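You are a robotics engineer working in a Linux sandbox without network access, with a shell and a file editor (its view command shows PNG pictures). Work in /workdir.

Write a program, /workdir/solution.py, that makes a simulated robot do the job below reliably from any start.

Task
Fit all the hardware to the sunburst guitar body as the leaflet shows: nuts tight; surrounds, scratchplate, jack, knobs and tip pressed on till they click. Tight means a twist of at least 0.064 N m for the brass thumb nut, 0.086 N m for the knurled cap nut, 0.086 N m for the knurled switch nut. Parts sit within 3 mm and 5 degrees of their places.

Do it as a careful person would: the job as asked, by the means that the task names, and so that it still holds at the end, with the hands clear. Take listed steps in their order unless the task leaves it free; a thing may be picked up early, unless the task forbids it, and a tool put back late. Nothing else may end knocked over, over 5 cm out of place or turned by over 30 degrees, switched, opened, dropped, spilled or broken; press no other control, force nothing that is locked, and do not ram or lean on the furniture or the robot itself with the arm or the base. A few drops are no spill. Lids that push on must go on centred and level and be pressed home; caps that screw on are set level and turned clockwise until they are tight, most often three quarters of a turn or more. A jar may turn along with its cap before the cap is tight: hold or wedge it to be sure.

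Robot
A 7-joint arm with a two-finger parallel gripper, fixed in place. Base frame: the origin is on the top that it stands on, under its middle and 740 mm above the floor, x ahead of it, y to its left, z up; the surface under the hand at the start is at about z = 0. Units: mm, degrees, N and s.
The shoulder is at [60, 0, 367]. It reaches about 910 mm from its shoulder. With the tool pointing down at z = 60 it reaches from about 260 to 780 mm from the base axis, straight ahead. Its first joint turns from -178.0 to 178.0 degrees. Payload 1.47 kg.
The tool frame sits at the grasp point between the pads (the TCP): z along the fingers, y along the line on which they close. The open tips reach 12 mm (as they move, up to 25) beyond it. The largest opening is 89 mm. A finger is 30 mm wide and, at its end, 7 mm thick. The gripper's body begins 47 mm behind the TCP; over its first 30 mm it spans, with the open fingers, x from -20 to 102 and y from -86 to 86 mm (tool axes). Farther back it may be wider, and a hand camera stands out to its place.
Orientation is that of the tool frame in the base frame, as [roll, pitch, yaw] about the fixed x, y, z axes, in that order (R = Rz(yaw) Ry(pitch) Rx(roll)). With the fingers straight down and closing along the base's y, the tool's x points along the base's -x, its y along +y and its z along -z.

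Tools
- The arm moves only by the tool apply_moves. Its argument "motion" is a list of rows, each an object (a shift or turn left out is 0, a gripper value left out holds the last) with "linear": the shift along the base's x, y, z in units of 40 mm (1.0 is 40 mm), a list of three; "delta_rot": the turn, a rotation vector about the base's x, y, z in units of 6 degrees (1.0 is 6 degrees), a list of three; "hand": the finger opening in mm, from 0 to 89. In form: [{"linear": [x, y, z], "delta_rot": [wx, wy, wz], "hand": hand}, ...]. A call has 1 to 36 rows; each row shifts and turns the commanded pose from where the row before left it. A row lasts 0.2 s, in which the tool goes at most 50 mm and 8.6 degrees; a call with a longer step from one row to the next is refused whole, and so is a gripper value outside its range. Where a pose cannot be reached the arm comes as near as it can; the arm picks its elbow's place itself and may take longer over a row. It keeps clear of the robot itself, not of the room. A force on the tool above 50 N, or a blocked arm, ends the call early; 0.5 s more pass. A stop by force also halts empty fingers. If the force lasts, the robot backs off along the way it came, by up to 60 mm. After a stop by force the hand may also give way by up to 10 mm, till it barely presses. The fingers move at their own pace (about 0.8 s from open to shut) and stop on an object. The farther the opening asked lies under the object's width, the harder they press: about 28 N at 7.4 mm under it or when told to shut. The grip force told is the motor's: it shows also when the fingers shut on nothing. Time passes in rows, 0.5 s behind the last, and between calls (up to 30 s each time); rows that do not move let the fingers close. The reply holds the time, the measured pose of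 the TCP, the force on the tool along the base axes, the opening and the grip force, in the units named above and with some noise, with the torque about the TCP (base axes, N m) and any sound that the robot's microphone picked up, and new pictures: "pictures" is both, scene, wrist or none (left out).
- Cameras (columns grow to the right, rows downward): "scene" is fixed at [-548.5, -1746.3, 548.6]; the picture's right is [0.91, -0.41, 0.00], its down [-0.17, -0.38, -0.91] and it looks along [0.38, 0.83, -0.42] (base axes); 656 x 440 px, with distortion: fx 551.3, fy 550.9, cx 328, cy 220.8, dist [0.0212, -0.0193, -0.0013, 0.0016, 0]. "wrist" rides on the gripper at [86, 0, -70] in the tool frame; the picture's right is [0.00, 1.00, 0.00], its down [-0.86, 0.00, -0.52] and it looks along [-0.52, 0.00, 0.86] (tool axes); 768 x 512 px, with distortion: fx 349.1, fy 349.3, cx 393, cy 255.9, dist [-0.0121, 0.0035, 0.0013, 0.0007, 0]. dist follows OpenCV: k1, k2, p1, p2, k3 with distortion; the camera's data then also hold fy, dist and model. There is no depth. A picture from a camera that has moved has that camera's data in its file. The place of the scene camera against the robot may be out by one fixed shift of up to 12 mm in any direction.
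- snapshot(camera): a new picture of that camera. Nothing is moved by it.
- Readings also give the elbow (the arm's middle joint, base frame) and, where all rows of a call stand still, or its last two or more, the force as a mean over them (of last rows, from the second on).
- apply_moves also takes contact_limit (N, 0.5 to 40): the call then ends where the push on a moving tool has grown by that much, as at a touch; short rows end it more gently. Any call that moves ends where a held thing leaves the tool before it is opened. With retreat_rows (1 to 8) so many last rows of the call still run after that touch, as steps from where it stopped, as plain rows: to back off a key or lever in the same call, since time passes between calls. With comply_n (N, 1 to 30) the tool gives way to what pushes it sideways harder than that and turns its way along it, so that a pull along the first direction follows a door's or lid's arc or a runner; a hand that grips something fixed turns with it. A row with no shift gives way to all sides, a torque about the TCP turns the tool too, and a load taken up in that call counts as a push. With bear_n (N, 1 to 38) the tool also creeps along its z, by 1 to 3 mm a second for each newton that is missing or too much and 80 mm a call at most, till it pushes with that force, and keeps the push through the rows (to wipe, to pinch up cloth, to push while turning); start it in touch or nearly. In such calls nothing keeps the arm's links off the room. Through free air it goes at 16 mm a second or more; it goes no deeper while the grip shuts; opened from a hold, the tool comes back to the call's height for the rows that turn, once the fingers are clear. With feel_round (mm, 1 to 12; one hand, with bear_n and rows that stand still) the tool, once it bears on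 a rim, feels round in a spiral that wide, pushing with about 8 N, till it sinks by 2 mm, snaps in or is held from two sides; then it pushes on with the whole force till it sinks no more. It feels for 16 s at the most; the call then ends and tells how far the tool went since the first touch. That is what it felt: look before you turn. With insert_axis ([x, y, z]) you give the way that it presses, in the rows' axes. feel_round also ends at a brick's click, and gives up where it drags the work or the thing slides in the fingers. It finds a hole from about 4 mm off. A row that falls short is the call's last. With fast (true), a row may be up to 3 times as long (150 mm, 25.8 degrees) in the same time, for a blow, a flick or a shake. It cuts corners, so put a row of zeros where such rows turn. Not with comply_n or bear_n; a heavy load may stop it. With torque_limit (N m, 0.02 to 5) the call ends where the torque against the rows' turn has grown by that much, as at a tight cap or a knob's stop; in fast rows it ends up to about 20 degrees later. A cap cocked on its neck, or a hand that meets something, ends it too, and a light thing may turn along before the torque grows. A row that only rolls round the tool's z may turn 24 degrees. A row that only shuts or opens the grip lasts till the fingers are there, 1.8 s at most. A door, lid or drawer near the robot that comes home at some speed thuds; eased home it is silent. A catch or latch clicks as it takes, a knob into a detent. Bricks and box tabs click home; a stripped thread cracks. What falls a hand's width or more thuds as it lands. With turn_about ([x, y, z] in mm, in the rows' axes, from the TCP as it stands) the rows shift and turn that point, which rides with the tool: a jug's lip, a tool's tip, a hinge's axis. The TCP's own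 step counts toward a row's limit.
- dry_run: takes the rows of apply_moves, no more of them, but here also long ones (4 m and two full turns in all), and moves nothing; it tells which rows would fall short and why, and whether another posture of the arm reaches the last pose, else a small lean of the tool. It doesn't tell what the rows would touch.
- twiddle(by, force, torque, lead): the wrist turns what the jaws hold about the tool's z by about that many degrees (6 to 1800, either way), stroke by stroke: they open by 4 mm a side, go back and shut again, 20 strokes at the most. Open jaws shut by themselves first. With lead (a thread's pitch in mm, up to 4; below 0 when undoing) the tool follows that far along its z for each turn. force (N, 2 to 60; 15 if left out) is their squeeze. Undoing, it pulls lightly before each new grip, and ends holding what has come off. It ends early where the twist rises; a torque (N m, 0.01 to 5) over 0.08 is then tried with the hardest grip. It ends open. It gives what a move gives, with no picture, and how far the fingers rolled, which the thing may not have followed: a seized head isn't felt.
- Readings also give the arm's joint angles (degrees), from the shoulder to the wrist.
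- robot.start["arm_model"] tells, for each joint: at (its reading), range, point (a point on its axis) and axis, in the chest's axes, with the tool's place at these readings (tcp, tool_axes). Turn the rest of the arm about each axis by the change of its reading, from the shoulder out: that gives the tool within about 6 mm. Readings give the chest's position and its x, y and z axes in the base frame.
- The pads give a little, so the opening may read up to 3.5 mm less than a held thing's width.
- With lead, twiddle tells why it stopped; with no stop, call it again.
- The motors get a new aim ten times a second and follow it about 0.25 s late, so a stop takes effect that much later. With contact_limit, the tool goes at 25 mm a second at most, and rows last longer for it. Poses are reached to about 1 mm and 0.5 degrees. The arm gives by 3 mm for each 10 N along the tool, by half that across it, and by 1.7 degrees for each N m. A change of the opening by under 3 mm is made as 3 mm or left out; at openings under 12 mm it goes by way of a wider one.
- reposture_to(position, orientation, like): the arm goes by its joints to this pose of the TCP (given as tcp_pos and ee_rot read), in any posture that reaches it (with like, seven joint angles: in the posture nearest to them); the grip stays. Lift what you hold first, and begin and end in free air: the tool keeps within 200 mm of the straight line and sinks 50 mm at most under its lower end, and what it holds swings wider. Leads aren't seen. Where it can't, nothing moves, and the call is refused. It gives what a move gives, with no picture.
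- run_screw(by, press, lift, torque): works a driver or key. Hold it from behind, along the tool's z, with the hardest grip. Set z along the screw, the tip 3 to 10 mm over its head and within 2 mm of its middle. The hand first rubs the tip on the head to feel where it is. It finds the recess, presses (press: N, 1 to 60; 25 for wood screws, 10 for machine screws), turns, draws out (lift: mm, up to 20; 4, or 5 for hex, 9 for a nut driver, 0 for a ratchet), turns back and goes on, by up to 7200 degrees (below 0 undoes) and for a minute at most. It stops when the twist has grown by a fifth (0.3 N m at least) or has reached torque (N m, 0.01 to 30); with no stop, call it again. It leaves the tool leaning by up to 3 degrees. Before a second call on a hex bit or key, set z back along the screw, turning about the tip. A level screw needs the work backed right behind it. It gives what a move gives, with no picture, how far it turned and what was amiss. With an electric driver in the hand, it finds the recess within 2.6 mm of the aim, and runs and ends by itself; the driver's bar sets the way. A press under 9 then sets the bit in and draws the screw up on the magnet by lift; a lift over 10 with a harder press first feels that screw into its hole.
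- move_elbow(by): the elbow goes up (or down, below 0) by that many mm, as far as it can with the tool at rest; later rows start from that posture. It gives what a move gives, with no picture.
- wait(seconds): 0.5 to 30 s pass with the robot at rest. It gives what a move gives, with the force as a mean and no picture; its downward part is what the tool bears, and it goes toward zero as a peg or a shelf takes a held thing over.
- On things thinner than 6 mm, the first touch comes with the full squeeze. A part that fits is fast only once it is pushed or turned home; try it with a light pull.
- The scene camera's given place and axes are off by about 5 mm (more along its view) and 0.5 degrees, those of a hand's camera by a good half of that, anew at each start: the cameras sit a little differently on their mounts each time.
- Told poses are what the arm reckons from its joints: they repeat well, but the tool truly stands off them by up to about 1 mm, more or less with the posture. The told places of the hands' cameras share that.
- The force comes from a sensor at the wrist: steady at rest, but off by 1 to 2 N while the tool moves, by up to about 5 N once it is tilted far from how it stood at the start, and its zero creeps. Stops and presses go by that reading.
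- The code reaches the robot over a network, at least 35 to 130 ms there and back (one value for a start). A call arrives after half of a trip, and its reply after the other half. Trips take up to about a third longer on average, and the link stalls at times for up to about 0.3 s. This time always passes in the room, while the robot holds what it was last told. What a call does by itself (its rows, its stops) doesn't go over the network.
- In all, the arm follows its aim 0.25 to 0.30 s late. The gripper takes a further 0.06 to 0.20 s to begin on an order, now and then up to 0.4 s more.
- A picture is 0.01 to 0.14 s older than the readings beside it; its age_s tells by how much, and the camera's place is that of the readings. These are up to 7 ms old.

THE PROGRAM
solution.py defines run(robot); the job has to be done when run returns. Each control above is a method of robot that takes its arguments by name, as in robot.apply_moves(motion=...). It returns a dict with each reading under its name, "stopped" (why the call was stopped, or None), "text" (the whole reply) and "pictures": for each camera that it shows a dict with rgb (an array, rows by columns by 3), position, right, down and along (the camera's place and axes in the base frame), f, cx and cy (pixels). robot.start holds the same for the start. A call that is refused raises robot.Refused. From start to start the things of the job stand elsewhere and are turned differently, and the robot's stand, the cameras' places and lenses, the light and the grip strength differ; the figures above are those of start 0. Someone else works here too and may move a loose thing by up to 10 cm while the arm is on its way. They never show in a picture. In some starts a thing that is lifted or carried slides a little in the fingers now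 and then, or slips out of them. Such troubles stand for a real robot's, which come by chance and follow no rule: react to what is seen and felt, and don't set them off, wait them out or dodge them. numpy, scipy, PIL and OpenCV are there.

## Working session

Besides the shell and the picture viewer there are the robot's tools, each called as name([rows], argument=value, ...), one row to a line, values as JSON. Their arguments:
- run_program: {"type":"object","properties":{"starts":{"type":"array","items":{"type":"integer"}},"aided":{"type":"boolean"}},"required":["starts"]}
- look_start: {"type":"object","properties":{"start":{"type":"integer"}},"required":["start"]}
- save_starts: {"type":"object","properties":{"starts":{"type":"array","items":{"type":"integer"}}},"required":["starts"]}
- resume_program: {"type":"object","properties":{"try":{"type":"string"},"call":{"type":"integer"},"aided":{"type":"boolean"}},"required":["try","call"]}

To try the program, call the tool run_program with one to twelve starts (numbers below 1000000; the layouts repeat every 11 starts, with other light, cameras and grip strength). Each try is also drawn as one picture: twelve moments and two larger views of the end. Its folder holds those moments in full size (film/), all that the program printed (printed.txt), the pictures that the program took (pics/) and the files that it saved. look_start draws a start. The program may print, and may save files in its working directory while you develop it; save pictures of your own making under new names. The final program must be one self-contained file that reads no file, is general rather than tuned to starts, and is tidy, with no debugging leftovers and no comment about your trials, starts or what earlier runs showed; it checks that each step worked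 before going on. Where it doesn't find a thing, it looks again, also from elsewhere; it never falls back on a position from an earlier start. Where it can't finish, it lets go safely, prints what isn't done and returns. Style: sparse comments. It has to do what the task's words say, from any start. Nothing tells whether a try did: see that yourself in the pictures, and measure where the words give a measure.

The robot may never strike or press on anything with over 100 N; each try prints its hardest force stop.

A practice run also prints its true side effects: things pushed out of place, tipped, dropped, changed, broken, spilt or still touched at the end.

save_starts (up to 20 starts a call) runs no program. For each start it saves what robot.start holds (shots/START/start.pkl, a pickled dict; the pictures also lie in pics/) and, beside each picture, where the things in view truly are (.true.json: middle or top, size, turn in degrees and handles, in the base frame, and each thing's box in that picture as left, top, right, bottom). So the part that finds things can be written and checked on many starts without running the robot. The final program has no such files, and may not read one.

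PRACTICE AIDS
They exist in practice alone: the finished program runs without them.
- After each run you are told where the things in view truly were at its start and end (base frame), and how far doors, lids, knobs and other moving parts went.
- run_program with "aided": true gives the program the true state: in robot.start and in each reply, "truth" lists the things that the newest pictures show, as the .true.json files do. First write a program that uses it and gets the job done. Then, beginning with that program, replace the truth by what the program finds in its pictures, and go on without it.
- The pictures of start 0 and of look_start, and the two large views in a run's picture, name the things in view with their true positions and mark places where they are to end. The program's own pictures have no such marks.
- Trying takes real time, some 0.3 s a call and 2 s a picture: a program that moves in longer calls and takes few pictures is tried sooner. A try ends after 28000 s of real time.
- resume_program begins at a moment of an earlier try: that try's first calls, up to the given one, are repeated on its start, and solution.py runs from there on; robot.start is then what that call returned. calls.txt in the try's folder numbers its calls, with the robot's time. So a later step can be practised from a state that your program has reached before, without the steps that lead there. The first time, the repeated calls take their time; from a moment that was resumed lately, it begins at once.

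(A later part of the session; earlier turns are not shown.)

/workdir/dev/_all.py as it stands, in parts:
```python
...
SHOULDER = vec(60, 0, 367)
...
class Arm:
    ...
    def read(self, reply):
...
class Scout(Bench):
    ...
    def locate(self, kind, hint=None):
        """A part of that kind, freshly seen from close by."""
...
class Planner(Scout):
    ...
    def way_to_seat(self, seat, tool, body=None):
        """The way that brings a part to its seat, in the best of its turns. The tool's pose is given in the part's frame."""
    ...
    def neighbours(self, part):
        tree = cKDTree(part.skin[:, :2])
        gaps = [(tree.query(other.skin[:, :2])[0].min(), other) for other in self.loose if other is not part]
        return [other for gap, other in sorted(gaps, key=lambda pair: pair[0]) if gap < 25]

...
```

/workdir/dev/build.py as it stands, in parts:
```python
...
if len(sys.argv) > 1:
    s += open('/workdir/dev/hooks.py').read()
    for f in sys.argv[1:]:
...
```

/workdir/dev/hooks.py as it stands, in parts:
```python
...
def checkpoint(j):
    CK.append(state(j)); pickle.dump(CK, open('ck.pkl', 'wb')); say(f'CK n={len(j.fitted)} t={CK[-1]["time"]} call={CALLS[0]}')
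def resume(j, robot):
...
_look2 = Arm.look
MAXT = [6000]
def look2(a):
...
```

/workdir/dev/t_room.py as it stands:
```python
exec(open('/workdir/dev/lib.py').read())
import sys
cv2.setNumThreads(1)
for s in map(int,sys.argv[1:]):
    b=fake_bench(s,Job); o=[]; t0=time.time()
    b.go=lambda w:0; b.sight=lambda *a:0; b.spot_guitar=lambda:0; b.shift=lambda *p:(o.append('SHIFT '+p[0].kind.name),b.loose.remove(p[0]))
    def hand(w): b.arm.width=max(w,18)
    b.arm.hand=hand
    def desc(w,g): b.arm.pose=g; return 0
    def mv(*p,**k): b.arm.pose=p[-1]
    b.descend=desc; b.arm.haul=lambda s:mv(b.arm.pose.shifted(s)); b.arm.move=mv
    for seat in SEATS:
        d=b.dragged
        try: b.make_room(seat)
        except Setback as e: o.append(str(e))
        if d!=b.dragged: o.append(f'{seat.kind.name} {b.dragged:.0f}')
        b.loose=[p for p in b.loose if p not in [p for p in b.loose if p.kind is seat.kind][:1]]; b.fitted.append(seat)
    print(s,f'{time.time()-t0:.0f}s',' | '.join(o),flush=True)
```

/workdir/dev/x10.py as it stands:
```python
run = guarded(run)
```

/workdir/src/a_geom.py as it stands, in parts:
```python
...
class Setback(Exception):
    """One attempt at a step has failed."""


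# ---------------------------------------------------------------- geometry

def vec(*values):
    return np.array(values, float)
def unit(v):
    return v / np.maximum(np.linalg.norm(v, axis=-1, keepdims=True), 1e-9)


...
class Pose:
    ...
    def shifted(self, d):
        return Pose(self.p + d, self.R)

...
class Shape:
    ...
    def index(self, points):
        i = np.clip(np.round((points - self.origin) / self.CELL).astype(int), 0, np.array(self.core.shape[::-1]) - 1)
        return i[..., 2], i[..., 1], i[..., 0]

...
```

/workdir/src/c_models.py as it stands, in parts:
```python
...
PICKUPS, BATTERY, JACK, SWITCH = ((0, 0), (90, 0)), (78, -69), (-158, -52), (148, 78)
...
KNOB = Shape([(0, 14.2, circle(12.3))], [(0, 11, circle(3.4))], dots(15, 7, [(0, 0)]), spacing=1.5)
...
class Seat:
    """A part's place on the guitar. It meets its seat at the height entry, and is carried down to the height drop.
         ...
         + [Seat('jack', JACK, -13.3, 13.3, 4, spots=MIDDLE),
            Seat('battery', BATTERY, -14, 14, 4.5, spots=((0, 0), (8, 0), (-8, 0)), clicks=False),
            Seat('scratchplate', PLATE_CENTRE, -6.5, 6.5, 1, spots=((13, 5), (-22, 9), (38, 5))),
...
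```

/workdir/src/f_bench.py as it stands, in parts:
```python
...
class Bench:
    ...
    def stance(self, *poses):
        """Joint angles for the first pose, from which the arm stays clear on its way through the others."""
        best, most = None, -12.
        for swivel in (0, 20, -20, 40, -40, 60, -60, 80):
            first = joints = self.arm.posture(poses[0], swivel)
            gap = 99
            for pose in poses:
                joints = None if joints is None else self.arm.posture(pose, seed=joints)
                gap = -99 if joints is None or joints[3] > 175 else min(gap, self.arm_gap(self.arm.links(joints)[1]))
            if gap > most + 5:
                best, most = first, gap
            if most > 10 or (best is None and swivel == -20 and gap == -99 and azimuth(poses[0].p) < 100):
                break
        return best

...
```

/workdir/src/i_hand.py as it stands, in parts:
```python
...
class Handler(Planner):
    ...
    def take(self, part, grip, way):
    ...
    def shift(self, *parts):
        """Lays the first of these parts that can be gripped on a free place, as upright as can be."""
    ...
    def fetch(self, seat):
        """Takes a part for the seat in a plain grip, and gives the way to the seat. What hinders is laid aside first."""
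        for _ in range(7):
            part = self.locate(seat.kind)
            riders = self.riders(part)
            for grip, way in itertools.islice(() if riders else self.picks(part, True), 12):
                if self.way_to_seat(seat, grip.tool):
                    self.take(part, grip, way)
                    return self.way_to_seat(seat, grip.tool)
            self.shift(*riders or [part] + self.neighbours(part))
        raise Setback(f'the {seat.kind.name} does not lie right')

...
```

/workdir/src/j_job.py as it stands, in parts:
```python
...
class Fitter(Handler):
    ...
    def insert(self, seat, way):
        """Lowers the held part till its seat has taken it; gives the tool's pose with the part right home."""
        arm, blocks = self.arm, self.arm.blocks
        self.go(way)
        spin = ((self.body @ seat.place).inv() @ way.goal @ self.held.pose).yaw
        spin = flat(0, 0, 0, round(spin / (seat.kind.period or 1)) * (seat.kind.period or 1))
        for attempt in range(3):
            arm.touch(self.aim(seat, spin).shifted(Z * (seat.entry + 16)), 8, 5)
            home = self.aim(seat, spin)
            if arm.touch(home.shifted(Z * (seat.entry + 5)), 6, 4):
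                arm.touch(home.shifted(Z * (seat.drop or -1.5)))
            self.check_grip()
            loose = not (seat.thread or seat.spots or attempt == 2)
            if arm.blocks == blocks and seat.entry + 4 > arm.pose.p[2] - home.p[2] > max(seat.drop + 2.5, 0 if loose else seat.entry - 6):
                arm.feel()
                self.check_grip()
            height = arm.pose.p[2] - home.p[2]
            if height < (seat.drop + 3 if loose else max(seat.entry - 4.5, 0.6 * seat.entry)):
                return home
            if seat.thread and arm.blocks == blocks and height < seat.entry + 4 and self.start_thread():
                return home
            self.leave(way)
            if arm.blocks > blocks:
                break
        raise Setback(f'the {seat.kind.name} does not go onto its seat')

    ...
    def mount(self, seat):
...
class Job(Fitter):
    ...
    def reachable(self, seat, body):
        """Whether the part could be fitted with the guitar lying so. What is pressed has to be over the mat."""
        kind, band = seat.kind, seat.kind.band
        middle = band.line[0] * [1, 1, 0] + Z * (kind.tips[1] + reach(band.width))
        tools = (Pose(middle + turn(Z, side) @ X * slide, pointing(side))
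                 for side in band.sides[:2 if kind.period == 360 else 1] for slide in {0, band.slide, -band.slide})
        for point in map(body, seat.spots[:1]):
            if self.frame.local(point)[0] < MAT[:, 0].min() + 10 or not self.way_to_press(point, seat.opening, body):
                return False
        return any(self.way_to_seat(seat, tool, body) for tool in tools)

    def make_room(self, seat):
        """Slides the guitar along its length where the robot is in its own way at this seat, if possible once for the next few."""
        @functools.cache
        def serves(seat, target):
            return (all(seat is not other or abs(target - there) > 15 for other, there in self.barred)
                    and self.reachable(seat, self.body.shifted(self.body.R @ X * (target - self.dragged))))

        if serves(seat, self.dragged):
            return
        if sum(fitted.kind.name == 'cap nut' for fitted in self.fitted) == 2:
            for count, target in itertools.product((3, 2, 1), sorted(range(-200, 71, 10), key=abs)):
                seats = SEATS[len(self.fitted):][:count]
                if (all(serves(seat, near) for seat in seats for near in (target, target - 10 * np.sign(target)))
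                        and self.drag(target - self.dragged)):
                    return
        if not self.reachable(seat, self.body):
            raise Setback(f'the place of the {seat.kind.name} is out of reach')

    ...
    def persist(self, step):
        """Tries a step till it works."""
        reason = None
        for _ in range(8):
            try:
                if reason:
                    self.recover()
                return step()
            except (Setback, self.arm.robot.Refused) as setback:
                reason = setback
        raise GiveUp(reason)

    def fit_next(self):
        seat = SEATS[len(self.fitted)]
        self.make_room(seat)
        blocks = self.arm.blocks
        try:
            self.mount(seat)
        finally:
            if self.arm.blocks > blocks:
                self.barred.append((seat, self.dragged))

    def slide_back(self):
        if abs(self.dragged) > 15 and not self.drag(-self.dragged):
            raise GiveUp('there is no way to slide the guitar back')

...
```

```bash
cd /workdir; grep -v '^  aim' runs/029_start0/out.txt | cut -c1-170 | head -100
```

```text
resumed /workdir/runs/026_start0/ck.pkl 8
== surround
  inspect v2 surround [-397.7 -129.6    4. ] t0 s0.64 [true-est [ 0.6 -0.4  0. ] t0]
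  take surround lean 0>0 roll 89 bite 6.0 w46.0 miss [0.9 0.  0. ]
  insert off [0.5 0.9 1.5] F[-0.4 -0.7  5.4] clicks 1
  gap v6 0.1 [true-est [0.7 0.1 0. ] t0]
CK n=9 t=1300.1 call=25
== surround
  inspect v9 surround [-382.6  136.     4. ] t0 s0.71 [true-est [ 0.8 -1.1  0. ] t0]
  take surround lean 0>0 roll 68 bite 6.0 w46.0 miss [ 0.2  0.  -0.3]
  insert off [ 0.2 -0.2  3.3] F[ 0.9 -0.3  0.2] clicks 1
  press clicks 2 stages [(4, 9.3, 1), (14, 9.6, 1), (24, 9.3, 1), (33, 8.0, 2)]
  gap v13 -1.8 [true-est [1.5 0.  0. ] t0]
CK n=10 t=1359.9 call=56
== jack
  inspect v16 jack [360.2   1.6  21. ] t0 s0.42 [true-est [ 0.9 -0.7  0. ] t0]
  take jack lean 0>0 roll 26 bite 6.2 w25.6 miss [ 1.4  0.  -1. ]
  insert off [ 0.3 -1.1  4. ] F[-0.8  0.5  7.6] clicks 2
  press clicks 3 stages [(4, 12.9, 2), (14, 12.9, 2), (27, 9.2, 3)]
  gap v20 -0.5 
CK n=11 t=1439.5 call=89
== battery
  spot_guitar [-110.6   -2.6   45. ] -0.2
  drag -110 True dragged -110.4
  inspect v26 battery [362.8 192.2   8.5] t0 s0.42 [true-est [-1.4 -0.3  0.5] t0]
  take battery lean 0>0 roll -70 bite 5.0 w26.0 miss [-0.3  0.  -0.6]
  insert off [ 0.5 -0.8  5.5] F[-0.2  0.6  0.4] clicks 3
  press clicks 3 stages [(4, 8.3, 3), (16, 1.2, 3), (26, 1.2, 3), (36, 1.2, 3)]
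  gap v30 -3.6 [true-est [ 0.8  0.1 -1.5] t0]
CK n=12 t=1551.2 call=139
== scratchplate
  inspect v33 scratchplate [390.4 115.1   6.3] t0 s0.59 [true-est [-0.1 -0.3  0.7] t0]
  inspect v36 gold knob [411.1 123.1  20.8] t0 s0.60 [true-est [ 0.1 -0.3  0.2] t0]
  take gold knob lean 0>0 roll 6 bite 7.8 w24.8 miss [0.1 0.  0.1]
  lay [510.3 150.1   8.3] t0
  inspect v40 scratchplate [390.4 115.    6.3] t0 s0.66 [true-est [-0.2 -0.2  0.7] t0]
  take scratchplate lean 0>0 roll -38 bite 5.5 w40.4 miss [ 0.2  0.  -0. ]
  insert off [-1.3 -1.   0.5] F[-1.8  1.2  6.9] clicks 3
  press clicks 4 stages [(4, 7.5, 3), (16, 7.4, 3), (25, 6.1, 4)]
  gap v44 1.0 [true-est [-0.1 -1.   0.1] t0]
CK n=13 t=1672.0 call=197
== washer
  inspect v47 washer [421.9 -22.5  18.2] t0 s0.52 [true-est [ 0.1 -0.7 -0.2] t0]
  take washer lean 0>0 roll 5 bite 3.9 w31.6 miss [ 0.5  0.  -1.6]
  insert off [-0.1 -0.   3.4] F[-0.5  1.   0.1] clicks 4
  gap v51 -0.5 [true-est [ 0.4 -0.7 -0.2] t0]
CK n=14 t=1714.9 call=221
== switch nut
  inspect v54 switch nut [315.9  -5.1  17.5] t25 s0.53 [true-est [ 1.1 -0.9 -0.5] t23]
  take switch nut lean -25>0 roll 35 bite 5.8 w20.0 miss [-0.   0.  -0.1]
  lay [309.3 130.3   5.3] t0
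  inspect v58 switch nut [310.  130.    3.8] t0 s0.58 [true-est [ 0.2 -1.   0.2] t0]
  take switch nut lean 0>0 roll -5 bite 5.9 w19.6 miss [-0.2  0.   0. ]
  start_thread True
  insert off [-0.4 -0.4  6.1] F[-0.7  0.3  0. ] clicks 4
  screw True off [0.3 0.1 0.1]
  gap v62 1.0 [true-est [ 0.2 -0.3 -0.2] t0]
CK n=15 t=2010.3 call=297
== gold knob
  spot_guitar [ 1.9 -0.  45. ] 0.7
  drag 110 True dragged 1.5
  inspect v68 gold knob [509.7 150.9   7.5] t0 s0.59 [true-est [ 0.5 -0.2  0.5] t0]
  take gold knob lean 0>0 roll -3 bite 10.0 w24.8 miss [0.5 0.  0.3]
  insert off [-0.1 -0.1  4.7] F[-0.9  1.3 -0.4] clicks 4
  press clicks 5 stages [(4, 20.0, 4), (16, 19.9, 4), (26, 18.5, 5)]
  gap v72 0.0 [true-est [ 0.2 -0.8  0.2] t0]
CK n=16 t=2116.8 call=347
== gold knob
  inspect v75 gold knob [268.7 -70.3   7.5] t0 s0.60 [true-est [ 0.2 -0.6  0.5] t0]
  take gold knob lean 0>0 roll -39 bite 10.0 w24.8 miss [ 0.3  0.  -0.1]
  insert off [ 0.  -0.3  1.6] F[-0.4  0.3  0.2] clicks 5
  press clicks 6 stages [(4, 20.0, 5), (16, 19.9, 5), (25, 18.7, 6)]
  gap v79 0.5 [true-est [ 0.1 -1.   0.2] t0]
CK n=17 t=2179.6 call=379
== black knob
  inspect v82 black knob [257.4 216.6   7.5] t0 s0.62 [true-est [-0.1 -0.6  0.5] t0]
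  take black knob lean -10>-10 roll -59 bite 7.6 w24.4 miss [ 0.2  0.  -0.1]
  lay [289.9 210.3   7.5] t0
  inspect v86 black knob [289.9 210.7   7.5] t0 s0.61 [true-est [ 0.4 -0.7  0.5] t0]
  take black knob lean 0>0 roll 19 bite 10.0 w24.8 miss [-0.4  0.   0.1]
  insert off [-0.2 -0.3  1.1] F[-0.9  0.5  0.5] clicks 6
  press clicks 7 stages [(4, 20.2, 6), (16, 20.1, 6), (26, 18.8, 7)]
  gap v90 0.1 
CK n=18 t=2315.3 call=441
== black knob
  spot_guitar [ 2.   0.3 45. ] 0.8
  drag -2 True dragged 1.7
  inspect v96 black knob [ 367.4 -178.5    7.5] t0 s0.60 [true-est [ 0.4 -0.6  0.5] t0]
  take black knob lean 0>0 roll -21 bite 7.8 w24.8 miss [-0.6  0.  -0.5]
  lay [ 410.  -230.3    7.4] t0
  inspect v100 black knob [ 409.3 -229.2    7.5] t0 s0.65 [true-est [ 0.4 -1.   0.5] t0]
  take black knob lean 0>0 roll 6 bite 7.8 w24.8 miss [-0.   0.  -0.3]
  lay [ 410.8 -229.9    7.4] t0
  inspect v104 black knob [ 409.2 -228.3    7.5] t0 s0.65 [true-est [ 0.5 -0.8  0.5] t0]
  take black knob lean 0>0 roll 6 bite 7.8 w24.8 miss [ 0.1  0.  -0.4]
  lay [ 411.1 -230.1    7.4] t0
  inspect v108 black knob [ 410.6 -228.7    7.5] t0 s0.64 [true-est [ 0.2 -0.5  0.5] t0]
  take black knob lean 0>0 roll 6 bite 7.8 w24.4 miss [-0.   0.  -0.4]
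  lay [ 410.  -229.6    7.5] t0
  inspect v112 black knob [ 409.5 -228.3    7.5] t0 s0.64 [true-est [ 0.2 -0.9  0.5] t0]
```

```bash
cd /workdir
python3 - <<'E'
def sub(p,a,b):
    s=open(p).read(); assert a in s,(p,a); open(p,'w').write(s.replace(a,b))
sub('src/c_models.py',"Seat('battery', BATTERY, -14, 14, 4.5,","Seat('battery', BATTERY, -16, 16, 6.5,")
sub('src/f_bench.py',"joints[3] > 175 else","joints[3] > 176 else")
sub('src/i_hand.py',"""        for _ in range(7):
            part = self.locate(seat.kind)
            riders = self.riders(part)
            for grip, way in itertools.islice(() if riders else self.picks(part, True), 12):
                if self.way_to_seat(seat, grip.tool):
                    self.take(part, grip, way)
                    return self.way_to_seat(seat, grip.tool)
            self.shift(*riders or [part] + self.neighbours(part))
""","""        hopeless = False
        for _ in range(6):
            part = self.locate(seat.kind)
            riders = self.riders(part)
            picks = list(itertools.islice(self.picks(part, True), 1 if riders or not part.kind.period else 0))
            self.shift(*riders or [part] + self.neighbours(part))
""")
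s=open('src/i_hand.py').read()
a=s.index("        hopeless = False"); b=s.index("        raise Setback(f'the {seat.kind.name} does not lie right')")
s=s[:a]+"""        misfits = 0
        for _ in range(6):
            part = self.locate(seat.kind)
            riders, grip = self.riders(part), None
            for grip, way in itertools.islice(() if riders else self.picks(part, True), 12):
                onward = self.way_to_seat(seat, grip.tool)
                if onward:
                    self.take(part, grip, way)
                    return onward
            misfits += bool(grip)
            if misfits == 2:
                raise OutOfReach(f'the place of the {seat.kind.name} is out of reach')
            self.shift(*riders or [part] + self.neighbours(part))
"""+s[b:]
open('src/i_hand.py','w').write(s)
sub('src/a_geom.py','''    """One attempt at a step has failed."""
''','''    """One attempt at a step has failed."""


class OutOfReach(Setback):
    """The robot is in its own way at a part's place."""
''')
sub('src/j_job.py',"""            if arm.blocks > blocks:
                break
        raise Setback""","""            if arm.blocks > blocks:
                raise OutOfReach(f'the arm is blocked at the place of the {seat.kind.name}')
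        raise Setback""")
sub('src/j_job.py',"""        blocks = self.arm.blocks
        try:
            self.mount(seat)
        finally:
            if self.arm.blocks > blocks:
                self.barred.append((seat, self.dragged))
""","""        try:
            self.mount(seat)
        except OutOfReach:
            self.barred.append((seat, self.dragged))
            raise
""")
sub('src/j_job.py',"""        kind, band = seat.kind, seat.kind.band
        middle""","""        kind, band = seat.kind, seat.kind.band
        body = body.shifted(3 * unit((SHOULDER - body(seat.place.p)) * [1, 1, 0]))
        middle""")
sub('src/j_job.py',"itertools.product((3, 2, 1), sorted","itertools.product((5, 3, 2, 1), sorted")
sub('src/j_job.py',"""            for count, target in itertools.product((5, 3, 2, 1), sorted(range(-200, 71, 10), key=abs)):
""","""            targets = [target for target in sorted(range(-200, 71, 10), key=abs) if abs(target - self.dragged) > 6]
            for count, target in itertools.product((5 if seat.kind.shape is KNOB else 3, 2, 1), targets):
""")
sub('src/j_job.py',"abs(self.dragged) > 15 and","abs(self.dragged) > 25 and")
sub('src/j_job.py',"        for _ in range(8):\n            try:","        for _ in range(7):\n            try:")
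sub('dev/hooks.py',"MAXT = [6000]","MAXT = [3700]; T0 = time.time()")
sub('dev/hooks.py',"""call={CALLS[0]}')""","""call={CALLS[0]} real={time.time() - T0:.0f} cpu={time.process_time():.0f}')""")
E
python3 dev/build.py dev/x10.py; (OMP_NUM_THREADS=1 timeout 550 python3 dev/t_room.py 0 1 2 3 4 5 > /tmp/r1.txt 2>&1 &  OMP_NUM_THREADS=1 timeout 550 python3 dev/t_room.py 6 7 8 9 10 > /tmp/r2.txt 2>&1; wait); cat /tmp/r1.txt /tmp/r2.txt
```

```text
0 9s battery -100 | gold knob -0
1 27s surround -60 | jack 0 | battery -170 | gold knob -50 | black knob -70
2 3s 
3 16s SHIFT nickel pickup | nickel pickup -80 | jack 0 | battery -160 | gold knob -30
4 17s SHIFT surround | nickel pickup -80 | jack 0 | battery -160 | gold knob -40
5 8s battery -110 | gold knob 0
6 7s battery -110 | gold knob 0
7 6s battery -60
8 7s battery -110 | gold knob 0
9 15s SHIFT surround | SHIFT nickel pickup | nickel pickup -80 | jack 0 | battery -160 | gold knob -30
10 10s nickel pickup -30 | jack -0 | battery -110 | gold knob 0
```

```bash
cd /workdir && ls && wc -l src/*.py solution.py && ls runs | tail -5
```

```text
dev
pics
runs
shots
solution.py
src
start0
   245 src/a_geom.py
   149 src/b_vision.py
   133 src/c_models.py
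    70 src/d_find.py
   216 src/d_search.py
   169 src/e_arm.py
   167 src/f_bench.py
   156 src/g_scout.py
   203 src/h_grips.py
   117 src/i_hand.py
   254 src/j_job.py
  2016 solution.py
  3895 total
025_start0
026_start0
027_start0
028_start0
029_start0
```

```bash
cd /workdir && cat src/j_job.py
```

```text
# ---------------------------------------------------------------- fitting a part

class Fitter(Handler):
    def aim(self, seat, spin):
        """Looks at the seat and the held part; gives the tool's pose with the part on its seat."""
        view = self.arm.look()
        self.check_grip()
        if not self.see_held(view):
            raise Setback(f'the {seat.kind.name} has turned in the fingers')
        self.sight(view, seat.place.p, [(self.held.shape, self.arm.pose @ self.held.pose)])
        return self.body @ seat.place @ spin @ self.held.pose.inv()

    def insert(self, seat, way):
        """Lowers the held part till its seat has taken it; gives the tool's pose with the part right home."""
        arm, blocks = self.arm, self.arm.blocks
        self.go(way)
        spin = ((self.body @ seat.place).inv() @ way.goal @ self.held.pose).yaw
        spin = flat(0, 0, 0, round(spin / (seat.kind.period or 1)) * (seat.kind.period or 1))
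        for attempt in range(3):
            arm.touch(self.aim(seat, spin).shifted(Z * (seat.entry + 16)), 8, 5)
            home = self.aim(seat, spin)
            if arm.touch(home.shifted(Z * (seat.entry + 5)), 6, 4):
                arm.touch(home.shifted(Z * (seat.drop or -1.5)))
            self.check_grip()
            loose = not (seat.thread or seat.spots or attempt == 2)
            if arm.blocks == blocks and seat.entry + 4 > arm.pose.p[2] - home.p[2] > max(seat.drop + 2.5, 0 if loose else seat.entry - 6):
                arm.feel()
                self.check_grip()
            height = arm.pose.p[2] - home.p[2]
            if height < (seat.drop + 3 if loose else max(seat.entry - 4.5, 0.6 * seat.entry)):
                return home
            if seat.thread and arm.blocks == blocks and height < seat.entry + 4 and self.start_thread():
                return home
            self.leave(way)
            if arm.blocks > blocks:
                raise OutOfReach(f'the arm is blocked at the place of the {seat.kind.name}')
        raise Setback(f'the {seat.kind.name} does not go onto its seat')

    def start_thread(self):
        """Turns the held nut a little under a light push; tells whether it then stands a light pull."""
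        self.arm.grind(4, -45)
        return not self.arm.touch(self.arm.pose.shifted(Z * 5), 3)

    def screw(self, seat, home):
        """Turns the nut in strokes about the yaw of the tool's home pose, till two in a row find it tight."""
        arm, (pitch, torque), width, tight = self.arm, seat.thread, seat.kind.band.width, 0
        low, yaw = vec(*home.p[:2], TOP + seat.place.p[2] + seat.kind.tips[0] + reach(width)), facing(home.R)[0]
        for _ in range(round((seat.drop / pitch + 5) * 180 / seat.sweep)):
            tight = (tight + 1) * arm.twist(max(wrap(facing(arm.pose.R)[0] - yaw) + seat.sweep, 20), pitch, torque)
            if tight == 2 or arm.width < width + 2:
                break
            miss = low - arm.pose.p
            arm.move(Pose(arm.pose.p + miss * (np.abs(miss) > (1.5, 1.5, 0.8)), pointing(yaw + seat.sweep)))
        return tight == 2

    def press(self, seat, spot, insist):
        """Presses on the part with the fingertips, harder by stages. The full force waits till it has little way to go."""
        arm, clicks = self.arm, self.arm.clicks
        way = self.way_to_press(self.body(spot), seat.opening)
        if way:
            arm.hand(seat.opening)
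            self.go(way)
            if self.descend(way, way.goal.shifted(Z * seat.drop), beyond=seat.drop + 3) > -2.3:
                for force in (16, 27, 38):
                    if arm.clicks == clicks and (force < 30 or insist or arm.pose.p[2] < way.goal.p[2] + 3):
                        arm.touch(arm.pose.shifted(-Z * (6 + force / 2.5)), force - np.clip(arm.force[2], 0, 10), 0.8)
            self.leave(way)

    def regrip(self, seat, way, home, height):
        """Brings the fingers back round a part that sits that high on its seat."""
        self.arm.hand(way.opening)
        self.go(way)
        self.descend(way, home.shifted(Z * max(height, seat.drop * (not seat.thread))))

    def gap(self, seat):
        """How far above its place the part is seen to sit; None if it isn't seen there."""
        place, views = self.body @ seat.place, [self.arm.look()]
        self.sight(views[0], seat.place.p, [(seat.kind.shape, place)])
        shape, others = Group([(seat.kind.shape, seat.place)]), [(shape, self.body @ pose) for shape, pose in self.mounted()]
        while True:
            found = [fit(shape, self.body.shifted(Z * z), views, (4, 3, 2), np.eye(6)[[2]], others) for z in np.arange(-2, seat.entry + 2, 2.)]
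            pose, score = max(found, key=lambda fitted: fitted[1])
            if views[1:] or (score > 0.25 and pose.p[2] < TOP + 2):
                return pose.p[2] - TOP if score > 0.2 else None
            self.arm.hand(89)
            views += self.look_round(place.p, 165, (-60, 0, 60), 40) or views

    def mount(self, seat):
        arm, height = self.arm, 0.
        way, clicks = self.fetch(seat), arm.clicks
        home = self.insert(seat, way)
        self.held, self.lost = None, self.body(seat.place.p)
        for attempt in range(4):
            if attempt and seat.sweep:
                self.regrip(seat, way, home, height)
            tight = seat.thread and self.screw(seat, home)
            if seat.sweep and seat.spots and arm.clicks == clicks and (attempt or arm.pose.p[2] > home.p[2] + seat.drop + 2):
                arm.hand(0)
                arm.grind(13, seat.sweep, -seat.sweep, seat.sweep, 0)
            if seat.sweep or not attempt:
                arm.hand(way.opening)
                self.leave(way)
            if seat.spots and (arm.clicks == clicks or height > 2.5):
                self.press(seat, seat.spots[attempt % len(seat.spots)], attempt > 1)
            fast, height = tight or arm.clicks > clicks, self.gap(seat)
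            if height is None and not fast:
                break
            if (height is None or height < 2.5) and (fast or not (seat.thread or seat.clicks)):
                self.lost = None
                return self.fitted.append(seat)
            if not (seat.thread or seat.spots):
                break
        raise Setback(f'the {seat.kind.name} is not home and fast')


# ---------------------------------------------------------------- the job

class Job(Fitter):
    def __init__(self, arm):
        super().__init__(arm)
        self.dragged, self.barred = 0., []

    def reachable(self, seat, body):
        """Whether the part could be fitted with the guitar lying so. What is pressed has to be over the mat."""
        kind, band = seat.kind, seat.kind.band
        body = body.shifted(3 * unit((SHOULDER - body(seat.place.p)) * [1, 1, 0]))
        middle = band.line[0] * [1, 1, 0] + Z * (kind.tips[1] + reach(band.width))
        tools = (Pose(middle + turn(Z, side) @ X * slide, pointing(side))
                 for side in band.sides[:2 if kind.period == 360 else 1] for slide in {0, band.slide, -band.slide})
        for point in map(body, seat.spots[:1]):
            if self.frame.local(point)[0] < MAT[:, 0].min() + 10 or not self.way_to_press(point, seat.opening, body):
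                return False
        return any(self.way_to_seat(seat, tool, body) for tool in tools)

    def make_room(self, seat):
        """Slides the guitar along its length where the robot is in its own way at this seat, if possible once for the next few."""
        @functools.cache
        def serves(seat, target):
            return (all(seat is not other or abs(target - there) > 15 for other, there in self.barred)
                    and self.reachable(seat, self.body.shifted(self.body.R @ X * (target - self.dragged))))

        if serves(seat, self.dragged):
            return
        if sum(fitted.kind.name == 'cap nut' for fitted in self.fitted) == 2:
            targets = [target for target in sorted(range(-200, 71, 10), key=abs) if abs(target - self.dragged) > 6]
            for count, target in itertools.product((5 if seat.kind.shape is KNOB else 3, 2, 1), targets):
                seats = SEATS[len(self.fitted):][:count]
                if (all(serves(seat, near) for seat in seats for near in (target, target - 10 * np.sign(target)))
                        and self.drag(target - self.dragged)):
                    return
        if not self.reachable(seat, self.body):
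            raise Setback(f'the place of the {seat.kind.name} is out of reach')

    def drag(self, distance):
        """Slides the guitar by its tailpiece; tells whether there was a way to do so."""
        arm, step = self.arm, self.body.R @ X * distance
        skin = self.body(np.vstack([BODY_SKIN[::3]] + [pose(shape.skin[::3]) for shape, pose in self.mounted()]))
        swept = cKDTree(np.vstack([skin + step * share for share in np.linspace(0, 1, 2 + int(abs(distance) / 12))]))
        if swept.query(np.vstack([self.fixed] + [thing.skin for thing in self.things() if not thing.kind]))[0].min() < 3:
            return False
        grasp, moved = vec(-90, 0, 5.5 + reach(18)), self.body.shifted(step)
        handle = self.body(grasp)
        for yaw in sorted(self.body.yaw + vec(90, -90), key=lambda yaw: abs(wrap(yaw - azimuth(handle)))):
            start, end = Pose(handle, pointing(yaw)), Pose(handle + step, pointing(yaw))
            way, back = self.way_down(start, 30, self.cloud(start.p, 330)), self.way_down(end, 30, self.cloud(end.p, 330, body=moved))
            if way and back and all(self.hand_gap(start.shifted(step * share / 8), 30, self.fixed, 0) > 4 for share in range(8)):
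                way.joints = self.stance(*way.poses, end, back.top)
                if way.joints is not None:
                    break
        else:
            return False
        for _ in range(5):
            blocking = [part for part in self.loose if swept.query(part.skin)[0].min() < 12]
            if blocking:
                self.shift(*blocking)
        arm.hand(30)
        self.go(way)
        self.sight(arm.look(), grasp)
        before = self.body
        start = Pose(before(grasp), start.R)
        if self.descend(way, start) < 3:
            arm.hand(0)
            if 14 < arm.width < 21:
                arm.haul(step)
            arm.hand(30)
        self.body = before.shifted(unit(step) * ((arm.pose.p - start.p) @ unit(step)))
        arm.touch(Pose((*arm.pose.p[:2], max(way.top.p[2], back.top.p[2])), arm.pose.R), 15, 5)
        self.spot_guitar()
        gone = before.local(self.body.p)[0]
        self.dragged += gone
        if abs(gone - distance) > 10:
            raise Setback('the guitar did not slide')
        return True

    def recover(self):
        """Frees the hand after a setback, and looks for the guitar and for what may have been lost."""
        if self.held:
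            self.lay(np.clip(facing(self.held.pose.inv().R)[1], *LEANS))
        self.spot_guitar()
        if self.lost is not None:
            point, self.lost = self.lost * [1, 1, 0], None
            self.look_about(point, 130)

    def persist(self, step):
        """Tries a step till it works."""
        reason = None
        for _ in range(7):
            try:
                if reason:
                    self.recover()
                return step()
            except (Setback, self.arm.robot.Refused) as setback:
                reason = setback
        raise GiveUp(reason)

    def fit_next(self):
        seat = SEATS[len(self.fitted)]
        self.make_room(seat)
        try:
            self.mount(seat)
        except OutOfReach:
            self.barred.append((seat, self.dragged))
            raise

    def slide_back(self):
        if abs(self.dragged) > 25 and not self.drag(-self.dragged):
            raise GiveUp('there is no way to slide the guitar back')

    def work(self):
        self.find_guitar()
        self.take_stock()
        while len(self.fitted) < len(SEATS):
            self.persist(self.fit_next)

    def stand_clear(self):
        if self.held:
            with contextlib.suppress(GiveUp):
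                self.persist(self.recover)
        if not self.held:
            self.persist(self.slide_back)
        self.arm.touch(self.arm.pose.shifted(Z * max(260 - self.arm.pose.p[2], 0)), 15, 5)


def run(robot):
    job = Job(Arm(robot))
    for stage in (job.work, job.stand_clear):
        try:
            stage()
        except GiveUp as reason:
            print(f'Stopped: {reason}.')
    undone = [seat.kind.name for seat in SEATS[len(job.fitted):]]
    print('Not fitted: ' + ', '.join(undone) + '.' if undone else 'All the hardware is fitted.')
```

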